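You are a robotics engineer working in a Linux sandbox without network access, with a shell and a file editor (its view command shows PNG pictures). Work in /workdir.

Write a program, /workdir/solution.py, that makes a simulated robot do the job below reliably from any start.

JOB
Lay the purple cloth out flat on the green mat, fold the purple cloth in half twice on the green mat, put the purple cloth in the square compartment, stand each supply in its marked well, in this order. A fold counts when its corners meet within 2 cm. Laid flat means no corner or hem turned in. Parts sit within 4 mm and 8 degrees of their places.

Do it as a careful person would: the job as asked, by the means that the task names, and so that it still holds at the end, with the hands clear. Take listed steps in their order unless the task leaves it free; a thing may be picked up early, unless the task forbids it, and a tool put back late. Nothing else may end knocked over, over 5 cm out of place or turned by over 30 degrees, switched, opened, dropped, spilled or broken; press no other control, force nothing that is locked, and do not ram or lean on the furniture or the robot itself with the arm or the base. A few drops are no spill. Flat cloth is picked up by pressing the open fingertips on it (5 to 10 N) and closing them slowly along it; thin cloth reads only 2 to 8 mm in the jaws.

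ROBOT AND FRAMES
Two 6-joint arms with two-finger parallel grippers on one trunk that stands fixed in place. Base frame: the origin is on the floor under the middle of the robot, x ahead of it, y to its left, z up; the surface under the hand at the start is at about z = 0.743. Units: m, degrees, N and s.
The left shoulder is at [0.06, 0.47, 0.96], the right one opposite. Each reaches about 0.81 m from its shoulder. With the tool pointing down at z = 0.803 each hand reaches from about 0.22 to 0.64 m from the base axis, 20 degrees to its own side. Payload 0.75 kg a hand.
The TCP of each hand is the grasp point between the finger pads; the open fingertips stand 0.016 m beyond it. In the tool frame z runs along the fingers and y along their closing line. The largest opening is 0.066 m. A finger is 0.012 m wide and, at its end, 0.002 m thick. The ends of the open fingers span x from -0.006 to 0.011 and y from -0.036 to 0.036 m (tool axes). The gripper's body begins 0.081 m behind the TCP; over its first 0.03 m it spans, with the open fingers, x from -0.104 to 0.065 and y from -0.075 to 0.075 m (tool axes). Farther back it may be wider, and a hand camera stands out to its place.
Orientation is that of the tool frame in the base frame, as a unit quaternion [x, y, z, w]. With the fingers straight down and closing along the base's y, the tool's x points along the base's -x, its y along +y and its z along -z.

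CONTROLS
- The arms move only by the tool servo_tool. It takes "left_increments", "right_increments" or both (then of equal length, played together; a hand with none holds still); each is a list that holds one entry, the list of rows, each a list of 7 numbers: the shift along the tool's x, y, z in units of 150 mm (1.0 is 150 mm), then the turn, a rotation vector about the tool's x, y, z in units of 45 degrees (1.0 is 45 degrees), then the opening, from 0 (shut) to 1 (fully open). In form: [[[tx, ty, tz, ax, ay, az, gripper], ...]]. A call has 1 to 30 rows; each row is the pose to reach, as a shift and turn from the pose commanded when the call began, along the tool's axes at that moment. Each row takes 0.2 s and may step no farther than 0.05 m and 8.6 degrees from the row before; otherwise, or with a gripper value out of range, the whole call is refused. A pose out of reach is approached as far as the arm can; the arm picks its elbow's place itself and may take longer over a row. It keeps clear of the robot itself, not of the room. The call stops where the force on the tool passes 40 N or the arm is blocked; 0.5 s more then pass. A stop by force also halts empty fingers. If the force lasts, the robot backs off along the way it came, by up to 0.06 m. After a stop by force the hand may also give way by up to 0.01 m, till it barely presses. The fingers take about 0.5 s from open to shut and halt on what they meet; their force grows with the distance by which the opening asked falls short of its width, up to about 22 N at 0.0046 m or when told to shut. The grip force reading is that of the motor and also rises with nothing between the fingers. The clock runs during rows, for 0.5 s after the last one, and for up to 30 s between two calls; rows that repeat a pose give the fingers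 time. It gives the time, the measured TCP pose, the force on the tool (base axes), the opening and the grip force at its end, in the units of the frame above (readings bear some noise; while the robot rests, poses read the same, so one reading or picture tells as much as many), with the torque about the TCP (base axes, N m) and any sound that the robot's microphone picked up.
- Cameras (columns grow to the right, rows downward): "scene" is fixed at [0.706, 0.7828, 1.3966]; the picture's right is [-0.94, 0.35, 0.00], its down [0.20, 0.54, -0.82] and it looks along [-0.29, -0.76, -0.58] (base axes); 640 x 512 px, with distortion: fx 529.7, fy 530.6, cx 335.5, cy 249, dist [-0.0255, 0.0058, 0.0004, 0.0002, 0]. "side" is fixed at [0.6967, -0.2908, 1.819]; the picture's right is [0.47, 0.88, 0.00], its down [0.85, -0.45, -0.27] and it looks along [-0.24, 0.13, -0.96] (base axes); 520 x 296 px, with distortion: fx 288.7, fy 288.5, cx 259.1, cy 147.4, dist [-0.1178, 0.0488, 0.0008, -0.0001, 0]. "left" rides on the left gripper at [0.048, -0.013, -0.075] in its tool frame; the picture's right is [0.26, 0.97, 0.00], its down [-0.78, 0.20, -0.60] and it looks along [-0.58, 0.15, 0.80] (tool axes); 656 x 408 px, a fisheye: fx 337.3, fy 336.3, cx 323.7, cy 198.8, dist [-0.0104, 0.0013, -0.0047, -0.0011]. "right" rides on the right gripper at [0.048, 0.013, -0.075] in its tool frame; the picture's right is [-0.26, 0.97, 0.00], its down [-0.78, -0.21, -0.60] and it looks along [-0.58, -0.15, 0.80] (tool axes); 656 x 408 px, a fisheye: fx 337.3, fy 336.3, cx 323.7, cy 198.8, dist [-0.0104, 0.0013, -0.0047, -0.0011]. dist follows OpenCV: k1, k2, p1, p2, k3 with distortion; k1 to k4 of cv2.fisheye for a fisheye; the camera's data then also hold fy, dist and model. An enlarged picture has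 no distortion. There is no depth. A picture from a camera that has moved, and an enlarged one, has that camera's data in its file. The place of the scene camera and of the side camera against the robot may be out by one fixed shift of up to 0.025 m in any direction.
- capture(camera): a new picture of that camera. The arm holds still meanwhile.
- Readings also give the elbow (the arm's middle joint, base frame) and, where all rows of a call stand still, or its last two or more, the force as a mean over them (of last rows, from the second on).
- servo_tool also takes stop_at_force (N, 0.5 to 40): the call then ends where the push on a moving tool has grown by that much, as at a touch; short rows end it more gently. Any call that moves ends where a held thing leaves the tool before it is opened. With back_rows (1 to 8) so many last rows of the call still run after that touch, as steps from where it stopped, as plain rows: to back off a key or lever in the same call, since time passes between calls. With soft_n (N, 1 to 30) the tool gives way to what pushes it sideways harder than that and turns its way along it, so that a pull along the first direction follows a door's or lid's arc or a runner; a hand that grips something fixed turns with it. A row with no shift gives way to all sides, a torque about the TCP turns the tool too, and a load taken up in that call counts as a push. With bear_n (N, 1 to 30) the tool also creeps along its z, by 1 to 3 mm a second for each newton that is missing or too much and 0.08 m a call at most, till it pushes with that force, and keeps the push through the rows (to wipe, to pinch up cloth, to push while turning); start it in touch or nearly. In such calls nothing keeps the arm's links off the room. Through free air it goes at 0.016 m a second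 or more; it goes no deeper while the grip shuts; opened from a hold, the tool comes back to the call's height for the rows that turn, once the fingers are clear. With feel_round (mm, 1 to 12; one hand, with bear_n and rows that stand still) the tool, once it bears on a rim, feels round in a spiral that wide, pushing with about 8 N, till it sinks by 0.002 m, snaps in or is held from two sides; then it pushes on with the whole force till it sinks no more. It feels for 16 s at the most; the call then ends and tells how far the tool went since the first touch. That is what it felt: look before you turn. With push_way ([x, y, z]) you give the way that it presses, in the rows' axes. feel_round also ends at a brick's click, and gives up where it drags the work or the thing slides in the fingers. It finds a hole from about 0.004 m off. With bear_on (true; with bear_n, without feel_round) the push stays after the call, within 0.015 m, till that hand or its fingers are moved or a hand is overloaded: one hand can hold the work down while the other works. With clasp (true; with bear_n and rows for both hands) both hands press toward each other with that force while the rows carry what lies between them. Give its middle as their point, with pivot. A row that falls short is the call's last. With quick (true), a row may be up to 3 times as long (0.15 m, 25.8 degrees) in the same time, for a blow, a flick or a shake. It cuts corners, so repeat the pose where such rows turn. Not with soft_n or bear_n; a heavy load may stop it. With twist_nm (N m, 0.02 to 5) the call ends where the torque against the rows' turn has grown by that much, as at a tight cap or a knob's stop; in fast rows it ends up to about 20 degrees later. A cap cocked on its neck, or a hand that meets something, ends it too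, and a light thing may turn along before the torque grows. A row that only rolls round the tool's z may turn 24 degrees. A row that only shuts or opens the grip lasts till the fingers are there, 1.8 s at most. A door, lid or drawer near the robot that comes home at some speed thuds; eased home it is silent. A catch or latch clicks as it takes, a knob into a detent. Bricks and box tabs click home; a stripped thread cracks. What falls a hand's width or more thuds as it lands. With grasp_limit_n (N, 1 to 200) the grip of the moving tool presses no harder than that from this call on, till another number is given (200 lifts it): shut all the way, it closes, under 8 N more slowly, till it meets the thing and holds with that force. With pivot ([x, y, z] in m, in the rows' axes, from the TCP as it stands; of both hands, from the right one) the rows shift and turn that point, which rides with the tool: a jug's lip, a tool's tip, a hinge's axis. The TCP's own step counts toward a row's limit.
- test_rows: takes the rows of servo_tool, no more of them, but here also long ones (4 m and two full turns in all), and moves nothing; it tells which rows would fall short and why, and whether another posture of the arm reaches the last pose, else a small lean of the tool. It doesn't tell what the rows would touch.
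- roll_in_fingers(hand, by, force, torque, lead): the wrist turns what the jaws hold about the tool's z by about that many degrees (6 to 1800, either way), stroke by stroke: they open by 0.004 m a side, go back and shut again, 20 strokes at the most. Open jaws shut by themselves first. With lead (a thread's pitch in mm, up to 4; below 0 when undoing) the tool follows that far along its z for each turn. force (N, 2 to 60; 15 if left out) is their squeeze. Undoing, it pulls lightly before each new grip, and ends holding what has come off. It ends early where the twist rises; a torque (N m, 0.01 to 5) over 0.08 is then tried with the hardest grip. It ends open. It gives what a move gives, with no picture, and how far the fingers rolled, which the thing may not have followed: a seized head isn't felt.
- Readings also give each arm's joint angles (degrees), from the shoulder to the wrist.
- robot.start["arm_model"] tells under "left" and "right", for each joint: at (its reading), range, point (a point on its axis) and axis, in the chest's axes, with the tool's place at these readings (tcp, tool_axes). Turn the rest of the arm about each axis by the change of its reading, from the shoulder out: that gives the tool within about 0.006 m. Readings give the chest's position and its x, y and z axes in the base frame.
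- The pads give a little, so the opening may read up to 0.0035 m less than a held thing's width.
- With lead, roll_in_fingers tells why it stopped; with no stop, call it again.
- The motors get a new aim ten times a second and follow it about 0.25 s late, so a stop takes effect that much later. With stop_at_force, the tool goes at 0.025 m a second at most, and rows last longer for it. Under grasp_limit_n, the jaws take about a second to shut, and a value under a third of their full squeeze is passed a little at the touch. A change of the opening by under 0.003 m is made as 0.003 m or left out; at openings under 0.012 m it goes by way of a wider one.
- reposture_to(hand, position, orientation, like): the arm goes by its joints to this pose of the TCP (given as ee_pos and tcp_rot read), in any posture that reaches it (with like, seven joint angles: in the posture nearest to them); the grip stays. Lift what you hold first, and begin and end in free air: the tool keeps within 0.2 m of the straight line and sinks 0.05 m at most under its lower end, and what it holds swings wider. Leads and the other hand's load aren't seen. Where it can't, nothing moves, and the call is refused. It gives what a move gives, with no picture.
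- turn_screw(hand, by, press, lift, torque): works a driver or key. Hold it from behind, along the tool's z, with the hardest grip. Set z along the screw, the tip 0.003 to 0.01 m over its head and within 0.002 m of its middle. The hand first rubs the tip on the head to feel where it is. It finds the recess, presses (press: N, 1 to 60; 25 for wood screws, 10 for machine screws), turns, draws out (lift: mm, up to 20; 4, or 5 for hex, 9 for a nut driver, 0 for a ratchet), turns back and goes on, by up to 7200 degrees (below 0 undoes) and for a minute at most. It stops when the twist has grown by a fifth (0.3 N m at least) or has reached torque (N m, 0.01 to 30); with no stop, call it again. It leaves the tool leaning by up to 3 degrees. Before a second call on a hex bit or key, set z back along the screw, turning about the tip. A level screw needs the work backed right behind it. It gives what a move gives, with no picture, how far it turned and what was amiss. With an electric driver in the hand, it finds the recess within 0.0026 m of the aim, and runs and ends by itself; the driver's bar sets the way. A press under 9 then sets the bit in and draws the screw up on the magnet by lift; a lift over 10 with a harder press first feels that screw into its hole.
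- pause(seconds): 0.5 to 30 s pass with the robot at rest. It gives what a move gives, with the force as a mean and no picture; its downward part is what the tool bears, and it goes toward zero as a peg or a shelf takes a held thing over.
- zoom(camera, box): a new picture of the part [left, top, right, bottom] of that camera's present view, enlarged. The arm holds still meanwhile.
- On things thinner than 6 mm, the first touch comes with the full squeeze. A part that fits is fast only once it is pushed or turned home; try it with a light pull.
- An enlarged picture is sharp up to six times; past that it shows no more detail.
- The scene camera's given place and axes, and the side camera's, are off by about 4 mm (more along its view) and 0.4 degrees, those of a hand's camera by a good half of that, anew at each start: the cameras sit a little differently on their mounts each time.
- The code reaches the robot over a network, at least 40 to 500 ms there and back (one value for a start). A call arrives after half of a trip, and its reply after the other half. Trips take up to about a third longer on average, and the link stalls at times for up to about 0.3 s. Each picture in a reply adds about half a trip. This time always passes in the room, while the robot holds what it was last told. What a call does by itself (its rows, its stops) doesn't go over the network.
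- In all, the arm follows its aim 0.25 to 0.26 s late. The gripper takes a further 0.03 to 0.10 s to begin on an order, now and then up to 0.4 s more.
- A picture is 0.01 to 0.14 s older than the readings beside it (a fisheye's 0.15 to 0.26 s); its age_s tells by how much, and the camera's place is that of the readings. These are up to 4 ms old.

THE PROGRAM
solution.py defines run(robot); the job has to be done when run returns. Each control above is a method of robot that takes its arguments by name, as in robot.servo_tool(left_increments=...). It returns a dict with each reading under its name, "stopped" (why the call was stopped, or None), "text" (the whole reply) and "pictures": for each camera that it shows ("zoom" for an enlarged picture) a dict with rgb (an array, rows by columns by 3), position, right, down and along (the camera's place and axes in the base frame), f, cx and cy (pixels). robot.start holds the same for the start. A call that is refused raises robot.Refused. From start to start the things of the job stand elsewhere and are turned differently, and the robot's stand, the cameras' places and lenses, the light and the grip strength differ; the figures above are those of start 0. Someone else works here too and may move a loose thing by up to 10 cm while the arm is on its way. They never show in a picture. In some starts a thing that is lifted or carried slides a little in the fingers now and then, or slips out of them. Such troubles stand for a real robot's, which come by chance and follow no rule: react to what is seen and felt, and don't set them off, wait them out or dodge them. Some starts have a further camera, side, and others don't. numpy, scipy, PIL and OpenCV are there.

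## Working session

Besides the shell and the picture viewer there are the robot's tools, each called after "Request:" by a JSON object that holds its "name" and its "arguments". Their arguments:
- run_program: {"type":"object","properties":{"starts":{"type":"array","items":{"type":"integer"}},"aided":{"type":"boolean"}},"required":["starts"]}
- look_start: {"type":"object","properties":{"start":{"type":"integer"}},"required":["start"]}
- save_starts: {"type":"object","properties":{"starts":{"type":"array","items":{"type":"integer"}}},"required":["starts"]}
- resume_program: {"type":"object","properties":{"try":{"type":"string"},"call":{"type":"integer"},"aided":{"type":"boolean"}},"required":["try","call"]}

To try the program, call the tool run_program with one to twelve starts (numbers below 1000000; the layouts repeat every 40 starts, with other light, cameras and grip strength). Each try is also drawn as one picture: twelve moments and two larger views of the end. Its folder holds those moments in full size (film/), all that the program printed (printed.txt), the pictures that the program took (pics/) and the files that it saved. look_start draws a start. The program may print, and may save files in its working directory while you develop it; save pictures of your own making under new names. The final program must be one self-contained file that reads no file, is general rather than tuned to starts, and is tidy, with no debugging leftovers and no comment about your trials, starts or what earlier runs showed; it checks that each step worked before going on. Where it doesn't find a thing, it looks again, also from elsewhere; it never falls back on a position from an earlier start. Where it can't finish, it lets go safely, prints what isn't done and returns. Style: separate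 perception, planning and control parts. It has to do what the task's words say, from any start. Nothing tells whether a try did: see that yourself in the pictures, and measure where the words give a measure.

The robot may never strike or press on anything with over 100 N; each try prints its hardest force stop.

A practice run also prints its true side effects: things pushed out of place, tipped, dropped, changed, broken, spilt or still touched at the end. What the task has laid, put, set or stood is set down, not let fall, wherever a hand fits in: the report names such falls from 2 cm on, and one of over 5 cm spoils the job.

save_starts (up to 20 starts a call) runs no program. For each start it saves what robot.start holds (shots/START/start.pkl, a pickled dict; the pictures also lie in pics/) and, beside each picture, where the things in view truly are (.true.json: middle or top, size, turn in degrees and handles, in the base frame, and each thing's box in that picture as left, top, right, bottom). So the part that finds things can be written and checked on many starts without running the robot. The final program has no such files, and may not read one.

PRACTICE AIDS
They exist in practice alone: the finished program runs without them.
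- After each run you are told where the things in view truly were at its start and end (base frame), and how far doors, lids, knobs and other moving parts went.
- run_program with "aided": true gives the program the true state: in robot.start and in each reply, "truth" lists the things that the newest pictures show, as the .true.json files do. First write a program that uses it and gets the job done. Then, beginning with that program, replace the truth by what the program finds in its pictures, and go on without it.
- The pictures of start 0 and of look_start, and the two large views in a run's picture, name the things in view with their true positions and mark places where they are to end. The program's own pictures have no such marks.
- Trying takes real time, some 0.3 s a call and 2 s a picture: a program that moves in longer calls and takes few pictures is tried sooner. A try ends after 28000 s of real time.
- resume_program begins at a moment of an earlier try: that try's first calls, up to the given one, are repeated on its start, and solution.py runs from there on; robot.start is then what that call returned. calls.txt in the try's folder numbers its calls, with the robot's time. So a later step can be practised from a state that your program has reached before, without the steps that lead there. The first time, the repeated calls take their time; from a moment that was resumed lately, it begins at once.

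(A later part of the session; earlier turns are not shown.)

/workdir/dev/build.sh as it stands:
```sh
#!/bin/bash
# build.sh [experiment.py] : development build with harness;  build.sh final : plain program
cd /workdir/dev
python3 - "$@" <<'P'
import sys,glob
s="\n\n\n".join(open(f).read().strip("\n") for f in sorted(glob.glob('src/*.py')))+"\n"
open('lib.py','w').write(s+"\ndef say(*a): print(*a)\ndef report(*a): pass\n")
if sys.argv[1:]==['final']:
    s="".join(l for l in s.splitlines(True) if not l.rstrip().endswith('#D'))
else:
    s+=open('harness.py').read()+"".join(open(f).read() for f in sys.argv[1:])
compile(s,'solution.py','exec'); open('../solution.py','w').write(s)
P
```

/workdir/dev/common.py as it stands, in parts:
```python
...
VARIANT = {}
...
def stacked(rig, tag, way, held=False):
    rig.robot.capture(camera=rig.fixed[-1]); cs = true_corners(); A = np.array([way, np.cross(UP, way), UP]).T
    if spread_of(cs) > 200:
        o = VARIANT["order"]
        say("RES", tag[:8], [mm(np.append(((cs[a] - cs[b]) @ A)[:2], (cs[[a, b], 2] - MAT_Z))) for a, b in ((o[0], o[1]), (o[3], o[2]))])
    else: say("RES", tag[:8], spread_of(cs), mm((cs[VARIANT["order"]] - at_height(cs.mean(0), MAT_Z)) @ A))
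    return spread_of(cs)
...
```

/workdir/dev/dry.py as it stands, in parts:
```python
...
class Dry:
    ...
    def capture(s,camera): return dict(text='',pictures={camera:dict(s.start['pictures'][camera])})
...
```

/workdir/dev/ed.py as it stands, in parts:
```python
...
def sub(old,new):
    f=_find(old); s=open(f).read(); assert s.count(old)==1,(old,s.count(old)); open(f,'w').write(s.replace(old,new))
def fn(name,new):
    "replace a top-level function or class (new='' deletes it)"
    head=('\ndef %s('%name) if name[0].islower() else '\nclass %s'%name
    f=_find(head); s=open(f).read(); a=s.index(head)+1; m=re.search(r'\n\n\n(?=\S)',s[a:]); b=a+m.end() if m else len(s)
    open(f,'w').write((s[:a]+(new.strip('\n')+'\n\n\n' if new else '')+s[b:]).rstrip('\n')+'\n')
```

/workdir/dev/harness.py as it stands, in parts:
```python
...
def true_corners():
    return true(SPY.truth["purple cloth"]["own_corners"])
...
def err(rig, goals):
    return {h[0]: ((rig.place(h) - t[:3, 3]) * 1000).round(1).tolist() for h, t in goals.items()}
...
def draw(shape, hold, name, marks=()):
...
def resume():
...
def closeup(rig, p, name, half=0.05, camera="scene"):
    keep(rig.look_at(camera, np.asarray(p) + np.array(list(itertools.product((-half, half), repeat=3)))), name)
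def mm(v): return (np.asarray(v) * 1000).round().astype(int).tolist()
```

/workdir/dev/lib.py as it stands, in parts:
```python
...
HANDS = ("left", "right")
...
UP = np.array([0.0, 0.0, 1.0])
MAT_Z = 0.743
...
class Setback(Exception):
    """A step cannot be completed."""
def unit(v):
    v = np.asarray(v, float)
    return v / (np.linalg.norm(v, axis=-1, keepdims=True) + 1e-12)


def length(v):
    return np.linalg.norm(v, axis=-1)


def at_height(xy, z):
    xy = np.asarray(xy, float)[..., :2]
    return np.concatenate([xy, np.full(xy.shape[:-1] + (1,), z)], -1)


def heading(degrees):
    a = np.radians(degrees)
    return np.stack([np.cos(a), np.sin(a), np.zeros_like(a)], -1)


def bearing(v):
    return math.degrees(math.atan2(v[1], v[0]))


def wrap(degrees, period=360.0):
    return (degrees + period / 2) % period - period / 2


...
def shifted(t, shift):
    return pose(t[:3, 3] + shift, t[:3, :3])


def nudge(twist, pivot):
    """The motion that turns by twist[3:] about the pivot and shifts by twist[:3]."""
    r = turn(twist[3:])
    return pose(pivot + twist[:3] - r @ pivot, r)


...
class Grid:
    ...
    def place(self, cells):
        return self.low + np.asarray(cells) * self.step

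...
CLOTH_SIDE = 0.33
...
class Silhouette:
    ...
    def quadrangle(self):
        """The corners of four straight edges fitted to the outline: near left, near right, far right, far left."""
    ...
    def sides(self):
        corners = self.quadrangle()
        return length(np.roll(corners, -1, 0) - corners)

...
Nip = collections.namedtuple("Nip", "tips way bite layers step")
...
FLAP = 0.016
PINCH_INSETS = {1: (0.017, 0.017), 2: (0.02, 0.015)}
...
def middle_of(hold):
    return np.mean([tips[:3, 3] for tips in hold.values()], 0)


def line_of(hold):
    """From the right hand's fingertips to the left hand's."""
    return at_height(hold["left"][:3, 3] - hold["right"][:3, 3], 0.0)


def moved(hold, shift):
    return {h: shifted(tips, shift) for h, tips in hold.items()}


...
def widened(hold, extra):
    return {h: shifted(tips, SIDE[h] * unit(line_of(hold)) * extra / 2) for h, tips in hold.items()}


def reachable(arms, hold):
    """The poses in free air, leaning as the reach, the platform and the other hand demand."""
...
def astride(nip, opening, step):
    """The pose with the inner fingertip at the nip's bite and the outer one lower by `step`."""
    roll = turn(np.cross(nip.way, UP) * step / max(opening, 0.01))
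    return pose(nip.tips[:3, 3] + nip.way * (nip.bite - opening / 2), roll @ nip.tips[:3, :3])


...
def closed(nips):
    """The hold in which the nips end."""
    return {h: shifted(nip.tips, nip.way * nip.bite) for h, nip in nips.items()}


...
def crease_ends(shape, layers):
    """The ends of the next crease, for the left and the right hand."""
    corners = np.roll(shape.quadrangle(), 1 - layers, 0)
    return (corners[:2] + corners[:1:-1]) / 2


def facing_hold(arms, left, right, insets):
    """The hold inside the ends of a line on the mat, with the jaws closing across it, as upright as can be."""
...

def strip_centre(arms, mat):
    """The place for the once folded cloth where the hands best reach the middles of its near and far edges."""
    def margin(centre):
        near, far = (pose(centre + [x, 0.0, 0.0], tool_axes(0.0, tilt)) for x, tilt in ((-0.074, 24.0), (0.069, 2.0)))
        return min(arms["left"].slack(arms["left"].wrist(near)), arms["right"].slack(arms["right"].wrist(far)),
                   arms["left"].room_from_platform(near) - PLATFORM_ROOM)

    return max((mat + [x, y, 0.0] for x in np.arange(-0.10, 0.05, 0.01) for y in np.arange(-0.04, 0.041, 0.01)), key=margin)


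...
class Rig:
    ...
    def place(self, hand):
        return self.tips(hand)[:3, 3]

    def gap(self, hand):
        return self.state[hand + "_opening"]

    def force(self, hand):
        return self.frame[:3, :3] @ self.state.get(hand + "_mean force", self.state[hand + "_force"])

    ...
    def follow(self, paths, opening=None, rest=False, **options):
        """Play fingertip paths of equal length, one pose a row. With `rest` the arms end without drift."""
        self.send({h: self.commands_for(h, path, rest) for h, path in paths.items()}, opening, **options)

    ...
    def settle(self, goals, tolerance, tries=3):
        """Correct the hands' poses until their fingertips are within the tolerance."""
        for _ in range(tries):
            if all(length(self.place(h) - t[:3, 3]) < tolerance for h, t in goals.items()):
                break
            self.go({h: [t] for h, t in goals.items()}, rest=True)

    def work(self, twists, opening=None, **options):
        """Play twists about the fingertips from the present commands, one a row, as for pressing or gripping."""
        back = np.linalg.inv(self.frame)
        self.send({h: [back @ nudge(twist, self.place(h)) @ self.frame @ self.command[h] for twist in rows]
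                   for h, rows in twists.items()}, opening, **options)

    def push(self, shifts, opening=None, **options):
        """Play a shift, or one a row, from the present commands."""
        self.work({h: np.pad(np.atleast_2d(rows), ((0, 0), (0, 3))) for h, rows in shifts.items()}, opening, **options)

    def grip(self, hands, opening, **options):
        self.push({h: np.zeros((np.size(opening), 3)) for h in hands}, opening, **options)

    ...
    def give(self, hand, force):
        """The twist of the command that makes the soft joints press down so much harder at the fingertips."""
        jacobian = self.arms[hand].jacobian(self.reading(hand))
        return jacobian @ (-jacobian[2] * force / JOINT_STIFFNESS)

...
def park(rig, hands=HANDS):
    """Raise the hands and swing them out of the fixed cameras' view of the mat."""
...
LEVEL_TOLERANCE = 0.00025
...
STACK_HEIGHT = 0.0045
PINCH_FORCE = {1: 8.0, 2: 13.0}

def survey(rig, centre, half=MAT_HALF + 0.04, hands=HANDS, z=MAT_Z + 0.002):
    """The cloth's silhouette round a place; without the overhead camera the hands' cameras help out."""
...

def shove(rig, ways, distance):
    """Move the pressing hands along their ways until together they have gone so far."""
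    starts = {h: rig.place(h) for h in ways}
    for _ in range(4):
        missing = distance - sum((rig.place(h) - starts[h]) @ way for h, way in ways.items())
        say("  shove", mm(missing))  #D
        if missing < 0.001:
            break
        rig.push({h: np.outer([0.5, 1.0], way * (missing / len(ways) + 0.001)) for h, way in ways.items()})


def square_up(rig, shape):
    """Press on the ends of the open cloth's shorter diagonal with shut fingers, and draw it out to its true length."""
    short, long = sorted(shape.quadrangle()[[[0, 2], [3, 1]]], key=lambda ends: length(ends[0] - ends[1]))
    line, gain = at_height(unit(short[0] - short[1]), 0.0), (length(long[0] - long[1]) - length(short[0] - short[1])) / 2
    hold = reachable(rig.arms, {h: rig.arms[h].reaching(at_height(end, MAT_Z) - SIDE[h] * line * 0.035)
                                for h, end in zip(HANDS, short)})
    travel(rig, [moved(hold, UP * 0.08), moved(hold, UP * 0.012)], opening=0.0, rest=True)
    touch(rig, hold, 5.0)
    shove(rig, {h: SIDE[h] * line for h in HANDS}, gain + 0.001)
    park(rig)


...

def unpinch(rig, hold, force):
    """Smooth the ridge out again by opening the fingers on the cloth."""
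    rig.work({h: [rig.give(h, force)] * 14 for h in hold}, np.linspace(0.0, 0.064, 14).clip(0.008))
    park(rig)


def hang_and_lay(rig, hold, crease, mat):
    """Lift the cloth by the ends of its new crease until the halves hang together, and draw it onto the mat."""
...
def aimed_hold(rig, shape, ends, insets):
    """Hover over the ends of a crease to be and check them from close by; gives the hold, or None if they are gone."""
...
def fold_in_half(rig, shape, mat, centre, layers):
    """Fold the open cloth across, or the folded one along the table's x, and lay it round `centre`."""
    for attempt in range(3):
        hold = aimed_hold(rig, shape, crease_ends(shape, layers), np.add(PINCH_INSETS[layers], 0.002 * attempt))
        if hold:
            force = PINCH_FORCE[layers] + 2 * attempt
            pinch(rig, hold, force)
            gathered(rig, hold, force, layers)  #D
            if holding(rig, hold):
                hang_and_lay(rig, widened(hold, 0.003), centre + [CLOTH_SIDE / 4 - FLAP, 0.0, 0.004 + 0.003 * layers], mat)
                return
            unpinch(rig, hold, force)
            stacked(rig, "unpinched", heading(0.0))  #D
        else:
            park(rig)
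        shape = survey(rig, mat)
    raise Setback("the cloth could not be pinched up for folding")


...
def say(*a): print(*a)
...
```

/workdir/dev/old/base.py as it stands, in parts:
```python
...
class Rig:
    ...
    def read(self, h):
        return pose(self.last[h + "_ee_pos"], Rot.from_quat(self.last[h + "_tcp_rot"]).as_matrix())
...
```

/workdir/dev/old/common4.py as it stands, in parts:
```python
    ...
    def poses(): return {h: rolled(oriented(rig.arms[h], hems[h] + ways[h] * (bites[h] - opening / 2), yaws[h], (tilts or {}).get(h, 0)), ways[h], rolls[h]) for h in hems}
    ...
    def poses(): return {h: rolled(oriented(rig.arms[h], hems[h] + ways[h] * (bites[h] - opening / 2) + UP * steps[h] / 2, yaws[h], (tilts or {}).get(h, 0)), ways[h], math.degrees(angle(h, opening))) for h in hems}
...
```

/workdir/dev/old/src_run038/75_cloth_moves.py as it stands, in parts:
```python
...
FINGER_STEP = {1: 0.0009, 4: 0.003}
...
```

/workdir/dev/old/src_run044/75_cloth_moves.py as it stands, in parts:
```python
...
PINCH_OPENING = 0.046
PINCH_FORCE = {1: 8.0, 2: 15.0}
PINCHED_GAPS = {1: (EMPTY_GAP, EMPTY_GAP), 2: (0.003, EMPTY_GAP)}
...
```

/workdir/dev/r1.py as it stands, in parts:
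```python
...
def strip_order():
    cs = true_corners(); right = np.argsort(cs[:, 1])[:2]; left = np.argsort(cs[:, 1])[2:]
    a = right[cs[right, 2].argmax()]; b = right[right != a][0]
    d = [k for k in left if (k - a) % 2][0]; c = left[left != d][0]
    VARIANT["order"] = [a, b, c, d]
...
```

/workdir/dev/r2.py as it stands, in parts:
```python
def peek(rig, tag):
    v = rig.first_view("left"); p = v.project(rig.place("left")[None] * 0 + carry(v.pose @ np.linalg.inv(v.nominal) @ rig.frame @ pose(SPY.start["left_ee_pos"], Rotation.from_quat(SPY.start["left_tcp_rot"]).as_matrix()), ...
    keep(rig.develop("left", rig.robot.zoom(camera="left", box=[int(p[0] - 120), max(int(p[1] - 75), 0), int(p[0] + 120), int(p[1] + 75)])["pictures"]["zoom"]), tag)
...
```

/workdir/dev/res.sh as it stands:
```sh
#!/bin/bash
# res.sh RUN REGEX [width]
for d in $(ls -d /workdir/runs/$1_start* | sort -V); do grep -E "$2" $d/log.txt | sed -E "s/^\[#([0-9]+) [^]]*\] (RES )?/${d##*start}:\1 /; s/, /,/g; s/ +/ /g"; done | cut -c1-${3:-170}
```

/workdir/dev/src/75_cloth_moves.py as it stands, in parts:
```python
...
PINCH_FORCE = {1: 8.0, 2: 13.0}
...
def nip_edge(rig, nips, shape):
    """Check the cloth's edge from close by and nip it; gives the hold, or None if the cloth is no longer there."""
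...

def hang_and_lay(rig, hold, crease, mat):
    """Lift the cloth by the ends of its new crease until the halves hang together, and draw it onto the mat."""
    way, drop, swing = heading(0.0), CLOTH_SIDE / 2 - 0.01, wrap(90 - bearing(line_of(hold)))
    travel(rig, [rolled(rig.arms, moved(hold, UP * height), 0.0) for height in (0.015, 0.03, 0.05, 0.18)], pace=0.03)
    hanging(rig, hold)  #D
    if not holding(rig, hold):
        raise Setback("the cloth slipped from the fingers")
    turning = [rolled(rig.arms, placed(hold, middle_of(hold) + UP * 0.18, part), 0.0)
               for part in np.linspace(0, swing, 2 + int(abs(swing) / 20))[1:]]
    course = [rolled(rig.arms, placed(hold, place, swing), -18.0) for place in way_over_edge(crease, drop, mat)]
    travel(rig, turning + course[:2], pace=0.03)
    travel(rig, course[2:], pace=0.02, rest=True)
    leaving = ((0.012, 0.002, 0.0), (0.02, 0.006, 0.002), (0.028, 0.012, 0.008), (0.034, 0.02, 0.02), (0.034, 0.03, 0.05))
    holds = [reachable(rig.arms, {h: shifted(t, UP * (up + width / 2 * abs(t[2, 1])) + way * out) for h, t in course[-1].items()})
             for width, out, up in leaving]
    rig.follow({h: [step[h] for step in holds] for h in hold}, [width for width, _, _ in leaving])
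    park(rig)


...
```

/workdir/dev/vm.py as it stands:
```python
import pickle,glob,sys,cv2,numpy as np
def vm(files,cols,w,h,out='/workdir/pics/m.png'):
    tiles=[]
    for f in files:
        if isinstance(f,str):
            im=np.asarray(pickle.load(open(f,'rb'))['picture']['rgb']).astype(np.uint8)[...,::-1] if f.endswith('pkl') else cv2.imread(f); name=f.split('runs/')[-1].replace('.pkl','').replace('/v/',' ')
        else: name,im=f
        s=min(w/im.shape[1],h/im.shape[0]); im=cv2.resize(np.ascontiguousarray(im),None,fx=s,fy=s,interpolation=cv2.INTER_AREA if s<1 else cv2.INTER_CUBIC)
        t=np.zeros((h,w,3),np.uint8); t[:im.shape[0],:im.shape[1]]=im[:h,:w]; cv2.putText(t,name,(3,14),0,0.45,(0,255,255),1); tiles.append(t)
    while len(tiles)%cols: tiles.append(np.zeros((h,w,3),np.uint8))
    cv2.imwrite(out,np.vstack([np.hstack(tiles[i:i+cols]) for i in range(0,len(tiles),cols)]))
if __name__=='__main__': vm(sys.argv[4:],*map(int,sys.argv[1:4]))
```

View /workdir/pics/m.png

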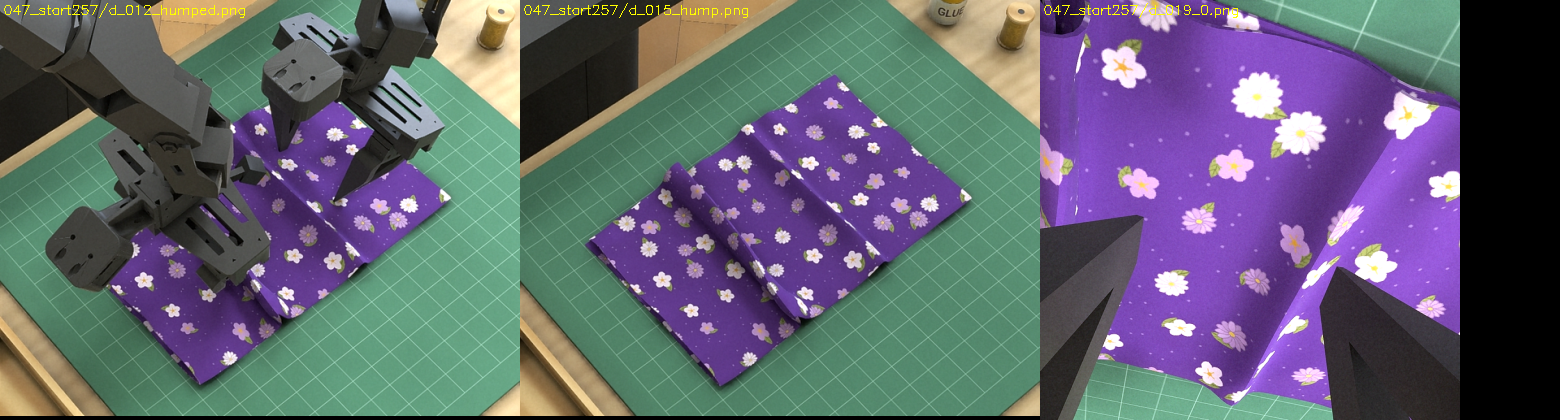

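```bash
cd /workdir/dev; cp -r src old/src_run047; cat ed.py; cat > /tmp/x.py <<'E'
exec(open('ed.py').read())
fn('touch','''def bear(rig, hold, force):
    """Correct the touching hands until they press with that force and their fingertips slope as in the poses."""
    for _ in range(6):
        say("  step", [(round(float(rig.force(h)[2]), 1), round(float(rig.tips(h)[2, 1] - t[2, 1]) * 57.3, 1)) for h, t in hold.items()])  #D
        twists = {}
        for h, tips in hold.items():
            lack, slope = force - rig.force(h)[2], tips[2, 1] - rig.tips(h)[2, 1]
            twist = rig.give(h, 0.0 if -7 < lack < 1.5 else np.clip(0.8 * lack, -5, 7))
            if twist.any() or abs(slope) * rig.opening[h] > LEVEL_TOLERANCE + abs(tips[2, 1]) ** 2 * rig.opening[h]:
                twists[h] = [twist + np.append(np.zeros(3), np.cross(tips[:3, 1], UP) * slope)]
        if not twists:
            break
        rig.work(twists)
    say("  force", err(rig, hold), [rig.force(h).round(1) for h in hold], "level", [round(float(rig.tips(h)[2, 1]) * 57.3, 1) for h in hold])  #D


def touch(rig, hold, force):
    """Come to rest just above the poses, then press the fingertips on the table."""
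    rig.settle(reachable(rig.arms, moved(hold, UP * 0.012)), 0.002, 2)
    rig.follow({h: [shifted(t, UP * 0.004), nudge(rig.give(h, 0.7 * force), t[:3, 3]) @ t] for h, t in hold.items()})
    bear(rig, hold, force)
''')
fn('shove','''def shove(rig, ways, distance):
    """Move each pressing hand along its way until it has gone so far."""
    starts = {h: rig.place(h) for h in ways}
    for _ in range(4):
        missing = {h: distance - (rig.place(h) - starts[h]) @ way for h, way in ways.items()}
        say("  shove", mm(list(missing.values())), [rig.force(h).round() for h in ways])  #D
        if sum(missing.values()) < 0.0015:
            break
        shares = np.linspace(0, 1, 3 + int(max(missing.values()) / 0.007))[1:]
        rig.push({h: np.outer(shares, way * (missing[h] + 0.001)) for h, way in ways.items()})
''')
sub("for h in HANDS}, gain + 0.001)","for h in HANDS}, gain / 2 + 0.0007)")
sub('''def unpinch(''','''def ruck_up(rig, hold, side, opening, force):
    """Push the cloth up into a ruck with the rear fingertips and set the front ones down beyond it; gives the new hold."""
    way = np.cross(UP, unit(line_of(hold)))
    touch(rig, {h: shifted(astride(Nip(t, -way, side, 2, 0.0), opening, -0.007), UP * 0.0035) for h, t in hold.items()}, 6.0)
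    shove(rig, dict.fromkeys(hold, way), 2 * side - opening)
    rucked(rig, hold)  #D
    hold = moved(hold, way * (side - opening / 2))
    rig.follow({h: [nudge(rig.give(h, force), t[:3, 3]) @ t] * 2 for h, t in hold.items()})
    bear(rig, hold, force)
    return hold


def unpinch(''')
sub("2: 13.0}","2: 15.0}")
E
python3 - < /tmp/x.py
cat > r3.py <<'E'
PEEK = False
def lags(rig, hold, tag):
    rig.robot.capture(camera=rig.fixed[-1])
    line = unit(at_height(rig.place("left") - rig.place("right"), 0)); A = np.array([np.cross(line, UP), line, UP]).T
    cs = (true_corners()[VARIANT["order"]] - np.mean([rig.place(h) for h in hold], 0)) @ A
    say("RES", tag, [round(rig.gap(h) * 1000, 1) for h in hold], "z", mm([rig.place(h)[2] - MAT_Z for h in hold]), "along", mm(cs[:, 0]), "lat", mm(cs[:, 1]), "up", mm(cs[:, 2]))
def rucked(rig, hold):
    lags(rig, hold, " pushed")
    if PEEK: peek(rig, "p"); closeup(rig, middle_of(hold), "p", 0.08)
def ruck_pinch(rig, shape, side, opening, force, grip):
    global PINCH_OPENING
    say("RES TRIAL", mm([side, opening]), force, grip)
    PINCH_OPENING = opening
    try: hold = aimed_hold(rig, shape, crease_ends(shape, 2), PINCH_INSETS[2])
    finally: PINCH_OPENING = 0.046
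    if not hold: park(rig); raise Setback("gone")
    lags(rig, hold, " before")
    if side: hold = ruck_up(rig, hold, side, opening, force)
    else: touch(rig, hold, force)
    if PEEK: peek(rig, "q")
    rig.grip(hold, np.linspace(opening - 0.004, 0.012 if side else 0.01, 8))
    if PEEK: peek(rig, "r")
    rig.work({h: [-rig.give(h, force * ease) for ease in (0.3, 0.6, 0.8, 1.0)] for h in hold}, 0.0, grasp_limit_n=grip)
    lags(rig, hold, " shut"); peek(rig, "s")
    return hold
def hanging(rig, hold):
    if length(line_of(hold)) < 0.2: lags(rig, hold, " hang")
E
cat > x.py <<'E'
PEEK = True
def experiment(robot):
    rig, mat = resume(); shape = survey(rig, mat); strip_order()
    hold = ruck_pinch(rig, shape, 0.036, 0.044, 8.0, 200)
    hang_and_lay(rig, widened(hold, 0.003), np.array([max(0.37, mat[0] - 0.10) + CLOTH_SIDE / 4 - 0.03, mat[1] - 0.09, MAT_Z + 0.01]), mat)
    stacked(rig, "folded", heading(0.0)); closeup(rig, true_corners().mean(0) + [0.08, -0.08, 0], "f", 0.1)
E
./build.sh common.py r1.py r2.py r3.py x.py
```

```text
import re,glob
def _find(text):
    hits=[f for f in sorted(glob.glob('/workdir/dev/src/*.py')) if text in open(f).read()]
    assert len(hits)==1,(text,hits); return hits[0]
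def sub(old,new):
    f=_find(old); s=open(f).read(); assert s.count(old)==1,(old,s.count(old)); open(f,'w').write(s.replace(old,new))
def fn(name,new):
    "replace a top-level function or class (new='' deletes it)"
    head=('\ndef %s('%name) if name[0].islower() else '\nclass %s'%name
    f=_find(head); s=open(f).read(); a=s.index(head)+1; m=re.search(r'\n\n\n(?=\S)',s[a:]); b=a+m.end() if m else len(s)
    open(f,'w').write((s[:a]+(new.strip('\n')+'\n\n\n' if new else '')+s[b:]).rstrip('\n')+'\n')
```

Request:
{"name": "resume_program", "arguments": {"try": "038_start257", "call": 119, "aided": true}}

```text
start 257: the program ran to its end; ended at 239 s after 46 calls; force stops 0; side effects: none; picture: runs/048_start257/film.png
truly, at the start (base frame, m): purple cloth middle [0.533, 0.312, 0.766], its own corners [[0.482, 0.407, 0.741], [0.488, 0.288, 0.741], [0.468, 0.223, 0.741], [0.558, 0.383, 0.756]], 18% lying open; green mat top [0.425, -0.04, 0.743], turned -90.0 degrees; square compartment top [0.452, -0.395, 0.745], turned -90.0 degrees; small foam ball middle [0.276, 0.293, 0.762], turned -73.0 degrees; small glue pot middle [0.319, 0.213, 0.761], turned 55.0 degrees; blue pin tube middle [0.369, 0.327, 0.764], turned 68.0 degrees; red ribbon roll middle [0.388, 0.434, 0.755], turned 10.0 degrees; gold thread bobbin middle [0.379, 0.236, 0.76], turned 75.0 degrees
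truly, at the end (base frame, m): purple cloth middle [0.366, -0.123, 0.748], its own corners [[0.272, -0.048, 0.744], [0.295, -0.038, 0.745], [0.31, -0.028, 0.744], [0.303, -0.032, 0.745]], 28% lying open; green mat top [0.425, -0.04, 0.743], turned -90.0 degrees; square compartment top [0.452, -0.395, 0.745], turned -90.0 degrees; small foam ball middle [0.276, 0.293, 0.762], turned -73.0 degrees; small glue pot middle [0.319, 0.213, 0.761], turned 55.0 degrees; blue pin tube middle [0.369, 0.327, 0.764], turned 68.0 degrees; red ribbon roll middle [0.388, 0.434, 0.755], turned 10.0 degrees; gold thread bobbin middle [0.379, 0.236, 0.76], turned 75.0 degrees; wooden kit case middle [0.41, -0.395, 0.752], turned -90.0 degrees
```

```bash
cd /workdir/dev; ./res.sh 048 "." 170; python3 vm.py 3 520 380 /workdir/runs/048_start257/d_*.png
```

```text
257:0 RESUME /workdir/runs/047_start257/log.pkl
257:2 CHECKPOINT resumed
257:4 TRIAL [36,44] 8.0 200
257:4 tilts [22,4] [392,-68,743]
257:6 edge left -1
257:7 edge right 0
257:8 before [44.2,44.2] z [28,34] along [-167,-173,166,169] lat [80,79,89,88] up [-28,-30,-30,-27]
257:11 REPLY servo_tool ['right hand out of reach,approached as far as the arm can: row 2 (row 2: joint 2 at its end (1 is at the shoulder); short by 0.009 m and 5.0 degr
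257:12 REPLY servo_tool ['right hand out of reach,approached as far as the arm can: row 1 (row 1: joint 2 at its end (1 is at the shoulder); short by 0.012 m and 4.0 degr
257:12 step [(4.8,-0.8),(1.8,3.5)]
257:13 REPLY servo_tool ['right hand out of reach,approached as far as the arm can: row 1 (row 1: joint 2 at its end (1 is at the shoulder); short by 0.004 m and 3.0 degr
257:13 step [(4.1,-0.8),(1.1,3.2)]
257:14 REPLY servo_tool ['right hand out of reach,approached as far as the arm can: row 1 (row 1: joint 2 at its end (1 is at the shoulder); short by 0.004 m and 3.0 degr
257:14 step [(5.6,-0.4),(3.6,2.7)]
257:15 step [(4.0,-0.4),(2.5,2.2)]
257:16 step [(5.8,-0.3),(0.9,1.7)]
257:17 step [(5.6,-0.3),(0.9,1.0)]
257:18 force {'l': [2.8,-4.2,4.8],'r': [-7.1,-8.7,2.9]} [array([-2.7, 5.1, 7.4]),array([-5.8,-6.4,-0.1])] level [-9.4,-9.4]
257:18 shove [28,28] [array([-3., 5., 7.]),array([-6.,-6.,-0.])]
257:19 shove [2,5] [array([-4., 8., 6.]),array([ 6.,10., 7.])]
257:20 shove [-1,0] [array([-4., 8., 6.]),array([ 7.,10., 7.])]
257:21 pushed [44.2,44.2] z [8,5] along [-170,-175,153,155] lat [75,75,92,91] up [-4,-6,-6,-3]
257:24 step [(2.0,-0.5),(7.1,5.3)]
257:25 step [(3.3,-0.2),(1.4,0.6)]
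257:26 step [(6.4,0.2),(1.2,-0.4)]
257:27 step [(6.3,0.2),(2.9,-0.5)]
257:28 step [(8.4,0.2),(4.3,-0.2)]
257:29 step [(7.9,0.1),(9.1,-0.1)]
257:29 force {'l': [3.7,-0.7,4.5],'r': [-1.1,-2.4,1.7]} [array([ 2.3,-4.5, 7.9]),array([2.5,1.1,9.1])] level [0.1,-0.1]
257:31 REPLY servo_tool ['stopped in row 8 (left hand): the held thing left the tool; the commanded pose is now the measured one']
257:35 shut [8.9,1.7] z [5,5] along [-156,-165,138,139] lat [77,75,92,92] up [-4,-4,-4,-2]
257:38 hang [4.6,1.7] z [181,183] along [-11,1,1,6] lat [75,60,85,92] up [-148,-172,-145,-141]
257:45 folded 43 [[0,-2,2],[-23,-12,1],[8,4,2],[15,8,1]]
257:46 END
```

View /workdir/pics/m.png

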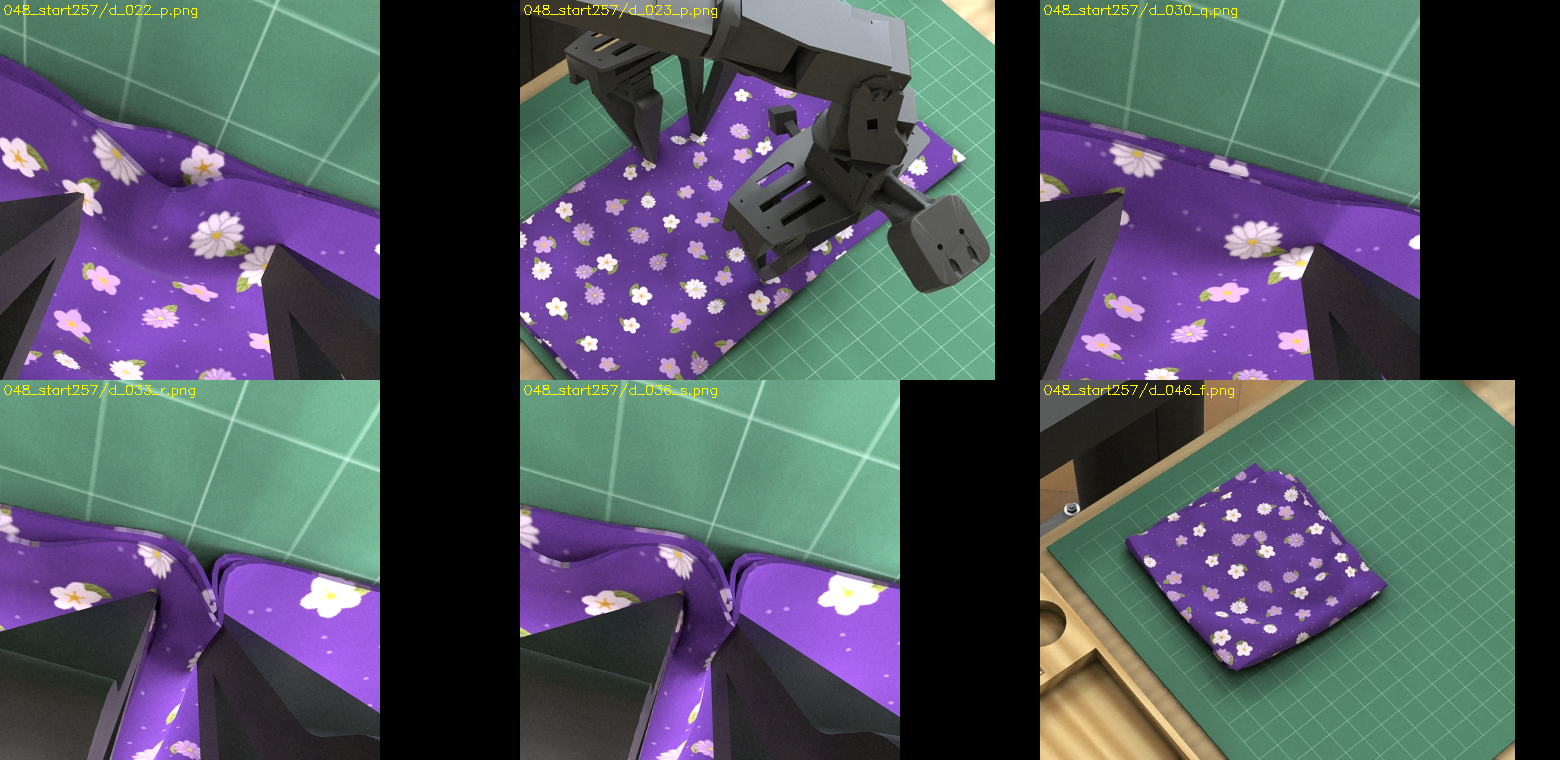

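```bash
cd /workdir/dev; ls -lt *.py | head -60 | awk '{print $8,$9}' | tr '\n' ' '; for r in 029 032 033 034 035 036; do echo; echo == $r; grep -h "^def fold\|^def fold_\|layers=2\|, 2)" ../runs/${r}_*/solution.py | sort | uniq | cut -c1-200 | head -8; ./res.sh $r "fold2|folded|released|boxed" 130 | head -24; done
```

```text
20:13 lib.py 20:13 x.py 20:13 r3.py 19:43 r2.py 18:44 dry.py 18:44 e31.py 18:25 common.py 18:20 off.py 17:21 r1.py 16:37 e30.py 16:29 flow.py 15:46 e29.py 15:03 e28.py 13:52 e27.py 10:31 ed.py 10:27 nipstat.py 06:32 harness.py 04:00 fz.py 03:10 tr.py 02:33 seq2.py 00:18 vm.py 
== 029
                          for o in ((0, 1), (1, 0), (0, 2), (2, 0), (1, 1)))
            fold_over(rig, hold, way, end - way * (end[1] - mat[1] - 0.005) / way[1], {"right": CORNER_INSET}, 2)
            places = Grid(centre, half, 0.005).xy.reshape(-1, 2)
        count = np.broadcast_to(np.round(2 * np.asarray(half) / step).astype(int) + 1, 2)
        fine = resting(supply, Grid(coarse.centre[best], 0.008, 0.001).xy.reshape(-1, 2), turned, ground)
        for k, c in enumerate(true_corners()): cv2.circle(im, P(c), 4, (0, 0, 255) if k % 2 else (0, 160, 255), 2)
        p = min(([(0, 1), (2, 3)], [(0, 3), (1, 2)]), key=lambda p: sum(length(cs[a] - cs[b]) for a, b in p)); top = VARIANT["near"]
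        place = at_height(grid.xy.reshape(-1, 2)[blur(score, 0.7).argmax()], RIM_Z)
0:257 released [[-8,-4,12,4],[-2,-2,7,1]]
0:295 released 32 [[-7,-4,3],[-13,3,4],[20,3,4],[0,-2,10]]
0:314 fold2 [174,173,182,167]
0:352 boxed 31 [[-2,6,10],[7,-2,9],[-11,-10,32],[5,4,10]]
1:246 released [[0,-6,3,1],[-4,-14,13,1]]
1:299 released 194 [[-59,-38,0],[-44,-29,0],[61,7,146],[42,60,110]]
2:334 released [[0,-8,7,2],[3,0,10,8]]
2:389 released 29 [[-7,-8,3],[-11,-9,6],[13,7,1],[5,10,6]]
2:406 fold2 [166,168,176,180]
2:447 boxed 18 [[-1,4,7],[5,4,15],[-10,-4,8],[7,-4,9]]
4:220 released [[-6,-1,12,1],[-3,-10,3,1]]
4:381 released [[-13,-10,17,1],[-2,-5,7,1]]
4:457 released 34 [[8,-6,1],[0,-5,12],[3,4,31],[-11,6,27]]
4:476 fold2 [170,170,172,163]
4:518 boxed 21 [[-4,0,3],[5,1,11],[-8,-2,6],[8,3,18]]
5:196 released [[20,-11,4,1],[-7,15,2,7]]
5:401 released [[-21,-5,3,1],[-13,3,7,1]]
5:436 released 170 [[20,-47,2],[16,-23,3],[-54,106,3],[18,-36,12]]
5:454 fold2 [168,186,163,178]
5:493 boxed 163 [[-26,42,12],[-23,23,11],[49,-103,5],[-1,39,13]]
6:231 released [[2,-8,4,1],[0,-2,3,1]]
6:419 released [[0,-3,4,2],[2,-1,9,5]]
8:189 released [[9,-7,7,1],[2,-4,3,1]]
8:263 released 16 [[-1,5,1],[-8,-2,1],[6,-4,8],[3,1,8]]

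== 032
                          for o in ((0, 1), (1, 0), (0, 2), (2, 0), (1, 1)))
            fold_over(rig, hold, way, end - way * (end[1] - mat[1] - 0.005) / way[1], {"right": CORNER_INSET}, 2)
            places = Grid(centre, half, 0.005).xy.reshape(-1, 2)
        count = np.broadcast_to(np.round(2 * np.asarray(half) / step).astype(int) + 1, 2)
        fine = resting(supply, Grid(coarse.centre[best], 0.008, 0.001).xy.reshape(-1, 2), turned, ground)
        for k, c in enumerate(true_corners()): cv2.circle(im, P(c), 4, (0, 0, 255) if k % 2 else (0, 160, 255), 2)
        options = nip_options(rig.arms[h], point, inward, float(RNG.choice([0.02, 0.023])), 2)
        p = min(([(0, 1), (2, 3)], [(0, 3), (1, 2)]), key=lambda p: sum(length(cs[a] - cs[b]) for a, b in p)); top = VARIANT["near"]
45:413 released [[-3,-1,11,10],[-11,0,6,1]]
46:198 released [[-3,2,15,2],[-7,2,4,3]]
47:109 released [[-15,0,24,1],[-11,10,7,3]]
50:129 released [[-5,-2,5,3],[-2,7,17,1]]
51:121 released [[-3,-3,4,3],[0,3,13,1]]
52:121 released [[-2,3,2,1],[3,12,10,1]]
53:164 released [[-15,6,14,1],[0,5,11,1]]

== 033
                          for o in ((0, 1), (1, 0), (0, 2), (2, 0), (1, 1)))
            fold_over(rig, hold, way, end - way * (end[1] - mat[1] - 0.005) / way[1], {"right": CORNER_INSET}, 2)
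            places = Grid(centre, half, 0.005).xy.reshape(-1, 2)
        count = np.broadcast_to(np.round(2 * np.asarray(half) / step).astype(int) + 1, 2)
        fine = resting(supply, Grid(coarse.centre[best], 0.008, 0.001).xy.reshape(-1, 2), turned, ground)
        for k, c in enumerate(true_corners()): cv2.circle(im, P(c), 4, (0, 0, 255) if k % 2 else (0, 160, 255), 2)
        nips = {"left": end_options(rig.arms["left"], corners, 1, 2, layers=2, least_tilt=20)[0][1]}
        options = nip_options(rig.arms[h], point, inward, kind[h][2], 2)
47:116 released [[-5,0,7,3],[2,-2,5,1]]
47:200 released 36 [[11,4,6],[13,9,11],[-15,-10,1],[-9,-3,4]]
51:245 released [[-6,-12,3,1],[-3,-2,5,1]]
51:281 released 18 [[11,0,6],[-6,1,6],[-7,-2,1],[2,0,2]]
52:170 released [[-9,4,19,1],[-5,14,12,1]]
53:117 released [[2,-9,2,1],[1,-2,15,3]]
81:188 released [[-12,-1,3,6],[10,3,16,9]]
81:243 released 46 [[10,4,6],[11,4,8],[-28,-19,1],[6,11,1]]
82:191 released [[-3,-14,17,1],[13,2,6,1]]
84:143 released [[-3,-4,6,2],[-22,0,3,3]]
86:228 released [[-13,-14,22,5],[-1,4,4,1]]
86:309 released 183 [[30,-29,6],[31,-21,13],[33,-41,25],[-94,90,19]]
88:123 released [[5,-5,7,3],[-13,12,15,1]]
88:235 released [[-5,-9,4,2],[151,-157,16,13]]
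96:123 released [[-34,-4,13,4],[-65,4,4,1]]
96:227 released 82 [[-14,-13,1],[-18,20,4],[10,37,1],[21,-44,1]]

== 034
                          for o in ((0, 1), (1, 0), (0, 2), (2, 0), (1, 1)))
            fold_over(rig, hold, way, end - way * (end[1] - mat[1] - 0.005) / way[1], {"right": CORNER_INSET}, 2)
            places = Grid(centre, half, 0.005).xy.reshape(-1, 2)
        count = np.broadcast_to(np.round(2 * np.asarray(half) / step).astype(int) + 1, 2)
        fine = resting(supply, Grid(coarse.centre[best], 0.008, 0.001).xy.reshape(-1, 2), turned, ground)
        for k, c in enumerate(true_corners()): cv2.circle(im, P(c), 4, (0, 0, 255) if k % 2 else (0, 160, 255), 2)
        p = min(([(0, 1), (2, 3)], [(0, 3), (1, 2)]), key=lambda p: sum(length(cs[a] - cs[b]) for a, b in p)); top = VARIANT["near"]
        place = at_height(grid.xy.reshape(-1, 2)[blur(score, 0.7).argmax()], RIM_Z)
120:216 released [[-2,7,1,15],[-3,0,1,7]]
120:251 released 68 [[7,21,19],[6,4,3],[-25,16,1],[13,-40,2]]
120:253 fold2 [170,159,195,164]
120:280 boxed 59 [[17,14,21],[8,3,7],[-19,18,22],[-5,-36,3]]
121:134 released [[4,-8,1,6],[2,-6,2,4]]
121:168 released 48 [[7,14,9],[-11,13,4],[-13,2,3],[16,-27,1]]
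121:170 fold2 [167,146,176,168]
121:195 boxed 46 [[12,17,13],[-9,12,8],[-10,-1,9],[7,-28,4]]
122:194 released [[0,-6,5,12],[-2,1,2,13]]
122:229 released 57 [[13,19,10],[8,17,6],[-25,2,1],[4,-37,4]]
122:231 fold2 [171,171,183,161]
122:254 boxed 48 [[11,15,12],[4,14,7],[-15,3,30],[0,-32,9]]
123:143 released [[15,-5,10,11],[-2,2,3,1]]
123:175 released 175 [[-77,-93,12],[8,60,8],[5,49,1],[63,-17,1]]
123:177 fold2 [208,221,208,221]
123:241 boxed 174 [[-25,-100,3],[19,63,44],[2,48,27],[3,-12,-2]]
124:147 released [[15,6,1,15],[13,10,5,12]]
124:173 released 60 [[0,25,17],[11,-2,4],[-26,7,1],[15,-31,1]]
124:175 fold2 [178,174,188,139]
124:203 boxed 50 [[10,23,32],[15,-6,18],[-21,-2,26],[-3,-14,3]]
 leave(rig,rolled(rig,end,way,roll),way); park(rig); stacked(rig,"released",way)
127:151 released [[5,-11,14,2],[-13,20,19,9]]
127:200 released 52 [[-20,-2,8],[6,18,8],[29,-19,2],[-16,5,1]]
127:202 fold2 [173,171,186,162]

== 035
                          for o in ((0, 1), (1, 0), (0, 2), (2, 0), (1, 1)))
            shape = fold_in_half(rig, shape, mat, np.array([max(0.42, mat[0] - 0.08), mat[1] + 0.005, MAT_Z]), 2); draw(shape, {}, "F2"); checkpoint(rig, "F2"); say("RES fold2", mm(shape.sides())); st
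        count = np.broadcast_to(np.round(2 * np.asarray(half) / step).astype(int) + 1, 2)
        fine = resting(supply, Grid(coarse.centre[best], 0.008, 0.001).xy.reshape(-1, 2), turned, ground)
        for k, c in enumerate(true_corners()): cv2.circle(im, P(c), 4, (0, 0, 255) if k % 2 else (0, 160, 255), 2)
        p = min(([(0, 1), (2, 3)], [(0, 3), (1, 2)]), key=lambda p: sum(length(cs[a] - cs[b]) for a, b in p)); top = VARIANT["near"]
        place = at_height(grid.xy.reshape(-1, 2)[blur(score, 0.7).argmax()], RIM_Z)
        places = Grid(centre, half, 0.005).xy.reshape(-1, 2)
160:158 released [[-3,-1,1,11],[0,-3,1,9]]
160:315 released [[-2,-5,1,15],[16,-15,1,2]]
160:381 fold2 [316,257,316,257]
160:382 released [[24,-33,1,23],[-167,-110,1,1]]
 shape = stow_cloth(rig,shape,mat); draw(shape,{},"box"); stacked(rig,"boxed",heading(-90.0)); checkpoint(rig,"box")
161:122 released [[6,-8,3,6],[1,-8,1,3]]
161:186 fold2 [278,203,278,203]
161:187 released [[-106,-83,1,1],[58,66,1,1]]
161:221 boxed [[15,29,3,40],[16,-119,22,7]]
162:104 released [[-1,-6,7,10],[1,-5,1,4]]
162:186 fold2 [275,199,275,199]
162:187 released [[67,30,1,6],[56,90,1,2]]
162:242 boxed [[11,28,25,33],[8,93,12,16]]
164:120 released [[4,1,1,15],[0,10,1,14]]
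164:185 fold2 [285,198,285,198]
164:186 released [[73,101,1,1],[48,98,12,1]]
164:219 boxed [[-2,83,9,20],[22,51,26,24]]
165:192 released [[2,-9,1,1],[17,-19,1,9]]
165:253 fold2 [195,213,192,165]
165:254 released 99 [[57,42,4],[-37,9,3],[-2,-32,9],[-17,-19,1]]
165:293 boxed 73 [[42,-11,4],[-21,26,8],[-10,-15,13],[-11,-2,3]]
166:104 released [[3,-20,1,4],[-28,-25,1,1]]
166:169 fold2 [160,170,172,168]
166:170 released 38 [[21,6,11],[-13,-10,3],[-5,7,8],[-4,-4,1]]

== 036
                          for o in ((0, 1), (1, 0), (0, 2), (2, 0), (1, 1)))
            say("  sight", hand, supply.name, find_supply.scores, round(share, 2), mm(fitted.centre - true_centre(supply)), "moved", mm(fitted.centre - expected.centre))  #D
            shape = fold_in_half(rig, shape, mat, np.array([max(0.35, mat[0] - 0.10), mat[1] - 0.09, MAT_Z]), 2); draw(shape, {}, "F2"); checkpoint(rig, "F2"); say("RES fold2", mm(shape.sides())); spr
        count = np.broadcast_to(np.round(2 * np.asarray(half) / step).astype(int) + 1, 2)
        fine = resting(supply, Grid(coarse.centre[best], 0.008, 0.001).xy.reshape(-1, 2), turned, ground)
        for k, c in enumerate(true_corners()): cv2.circle(im, P(c), 4, (0, 0, 255) if k % 2 else (0, 160, 255), 2)
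        place = at_height(grid.xy.reshape(-1, 2)[blur(score, 0.7).argmax()], RIM_Z)
        places = Grid(centre, half, 0.0045).xy.reshape(-1, 2)
200:183 released [[-2,6,5,2],[0,1,2,1]]
200:210 fold2 [234,226,161,160]
200:211 released 125 [[26,51,3],[-24,-35,-1],[-25,-63,-3],[23,47,2]]
201:122 released [[-1,1,2,1],[0,1,8,1]]
201:151 fold2 [201,168,160,219]
201:152 released 94 [[2,40,1],[-49,-35,2],[33,-41,1],[13,36,1]]
 shape = fold_in_half(rig,shape,mat,strip_centre(rig.arms,mat),1); draw(shape,{},"F1"); checkpoint(rig,"F1"); say("RES fold1",mm(s
202:180 released [[-4,-8,4,1],[-4,-3,2,2]]
202:215 fold2 [216,208,160,170]
202:216 released 115 [[-1,43,3],[-31,-59,1],[8,-26,1],[23,42,1]]
202:328 released [[-4,-2,2,1],[-3,-4,2,1]]
 shape = fold_in_half(rig,shape,mat,np.array([max(0.35,mat[0] - 0.10),mat[1] - 0.09,MAT_Z]),2); draw(shape,{},"F2"); checkpoint(ri
203:104 released [[1,2,12,1],[-1,3,7,1]]
203:153 fold2 [171,171,167,176]
203:154 released 26 [[9,4,15],[-10,-3,2],[-9,-9,1],[9,9,1]]
203:185 boxed 25 [[13,2,17],[-8,-5,7],[-6,-9,4],[1,12,3]]
205:115 released [[-3,6,7,1],[1,12,12,1]]
205:147 fold2 [170,165,163,173]
205:148 released 19 [[3,7,16],[-8,6,10],[-1,-9,8],[6,-4,1]]
205:187 boxed 91 [[47,-3,7],[34,-15,3],[-37,14,1],[-44,4,4]]
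206:132 released [[-2,6,4,1],[0,8,10,4]]
206:161 fold2 [210,241,210,241]
206:162 released 145 [[5,54,9],[-60,-24,14],[53,-82,1],[3,51,2]]
206:343 released [[3,8,14,3],[-16,5,10,9]]
```

```bash
cd /workdir/dev; cp old/src_run047/75_cloth_moves.py src/; cat > /tmp/x.py <<'E'
exec(open('ed.py').read())
sub("2: 13.0}","2: 15.0}")
sub('''def strip_centre(''','''def facing_nips(arms, shape, bite):
    """Nips at both ends of the folded cloth's right side."""
    ends = at_height(shape.quadrangle()[1:3], MAT_Z)
    inward = np.cross(UP, unit(ends[1] - ends[0]))
    hold = facing_hold(arms, *(ends + inward * bite / 2), (0.018, 0.018))
    return {h: Nip(shifted(tips, -inward * bite / 2), inward, bite, 4, FINGER_STEP[4]) for h, tips in hold.items()}


def strip_centre(''')
sub("def hang_and_lay(rig, hold, crease, mat):","def hang_and_lay(rig, hold, flap, centre, mat):")
sub("""    way, drop, swing = heading(0.0), CLOTH_SIDE / 2 - 0.01, wrap(90 - bearing(line_of(hold)))
""","""    way, drop, swing = heading(0.0), CLOTH_SIDE / 2 - flap + 0.006, wrap(90 - bearing(line_of(hold)))
    crease = centre + way * (CLOTH_SIDE / 4 - flap)
""")
sub("hang_and_lay(rig, widened(hold, 0.003), centre + [CLOTH_SIDE / 4 - FLAP, 0.0, 0.004 + 0.003 * layers], mat)","hang_and_lay(rig, widened(hold, 0.003), FLAP, centre + UP * (0.004 + 0.003 * layers), mat)")
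E
python3 - < /tmp/x.py
cat > x.py <<'E'
def experiment(robot):
    rig, mat = resume(); shape = survey(rig, mat); strip_order()
    PINCH_FORCE[2] = 13.0
    fold_in_half(rig, shape, mat, strip_centre(rig.arms, mat) + [0, 0.067, 0], 2)
    shape = survey(rig, mat); stacked(rig, "folded", heading(0.0)); closeup(rig, at_height(shape.centre, MAT_Z), "f", 0.09); say("RES", mm(shape.sides()), mm(shape.centre))
    nips = facing_nips(rig.arms, shape, 0.03); draw(shape, closed(nips), "nips")
    hold = nip_edge(rig, nips, shape); lags(rig, hold, "nipped"); peek(rig, "n"); closeup(rig, middle_of(hold), "n", 0.09)
    hang_and_lay(rig, widened(hold, 0.002), 0.028, np.array([max(0.40, mat[0] - 0.06), mat[1] - 0.09, MAT_Z + 0.01]), mat)
    shape = survey(rig, mat); stacked(rig, "rehung", heading(0.0)); closeup(rig, at_height(shape.centre, MAT_Z), "g", 0.09); say("RES", mm(shape.sides()), mm(shape.centre))
def hanging(rig, hold):
    lags(rig, hold, " hang"); closeup(rig, middle_of({h: rig.tips(h) for h in hold}) - UP * 0.07, "hang", 0.11)
E
./build.sh common.py r1.py r2.py r3.py x.py
```

```text
(no output)
```

Request:
{"name": "resume_program", "arguments": {"try": "038_start257", "call": 119, "aided": true}}

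```text
start 257: the program ran to its end; ended at 263 s after 52 calls; force stops 0; side effects: none; picture: runs/049_start257/film.png
truly, at the start (base frame, m): purple cloth middle [0.533, 0.312, 0.766], its own corners [[0.482, 0.407, 0.741], [0.488, 0.288, 0.741], [0.468, 0.223, 0.741], [0.558, 0.383, 0.756]], 18% lying open; green mat top [0.425, -0.04, 0.743], turned -90.0 degrees; square compartment top [0.452, -0.395, 0.745], turned -90.0 degrees; small foam ball middle [0.276, 0.293, 0.762], turned -73.0 degrees; small glue pot middle [0.319, 0.213, 0.761], turned 55.0 degrees; blue pin tube middle [0.369, 0.327, 0.764], turned 68.0 degrees; red ribbon roll middle [0.388, 0.434, 0.755], turned 10.0 degrees; gold thread bobbin middle [0.379, 0.236, 0.76], turned 75.0 degrees
truly, at the end (base frame, m): purple cloth middle [0.382, -0.164, 0.75], its own corners [[0.317, -0.044, 0.746], [0.321, -0.064, 0.745], [0.254, -0.196, 0.744], [0.272, -0.15, 0.744]], 34% lying open; green mat top [0.425, -0.04, 0.743], turned -90.0 degrees; square compartment top [0.452, -0.395, 0.745], turned -90.0 degrees; small foam ball middle [0.276, 0.293, 0.762], turned -73.0 degrees; small glue pot middle [0.319, 0.213, 0.761], turned 55.0 degrees; blue pin tube middle [0.369, 0.327, 0.764], turned 68.0 degrees; red ribbon roll middle [0.388, 0.434, 0.755], turned 10.0 degrees; gold thread bobbin middle [0.379, 0.236, 0.76], turned 75.0 degrees; wooden kit case middle [0.41, -0.395, 0.752], turned -90.0 degrees
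```

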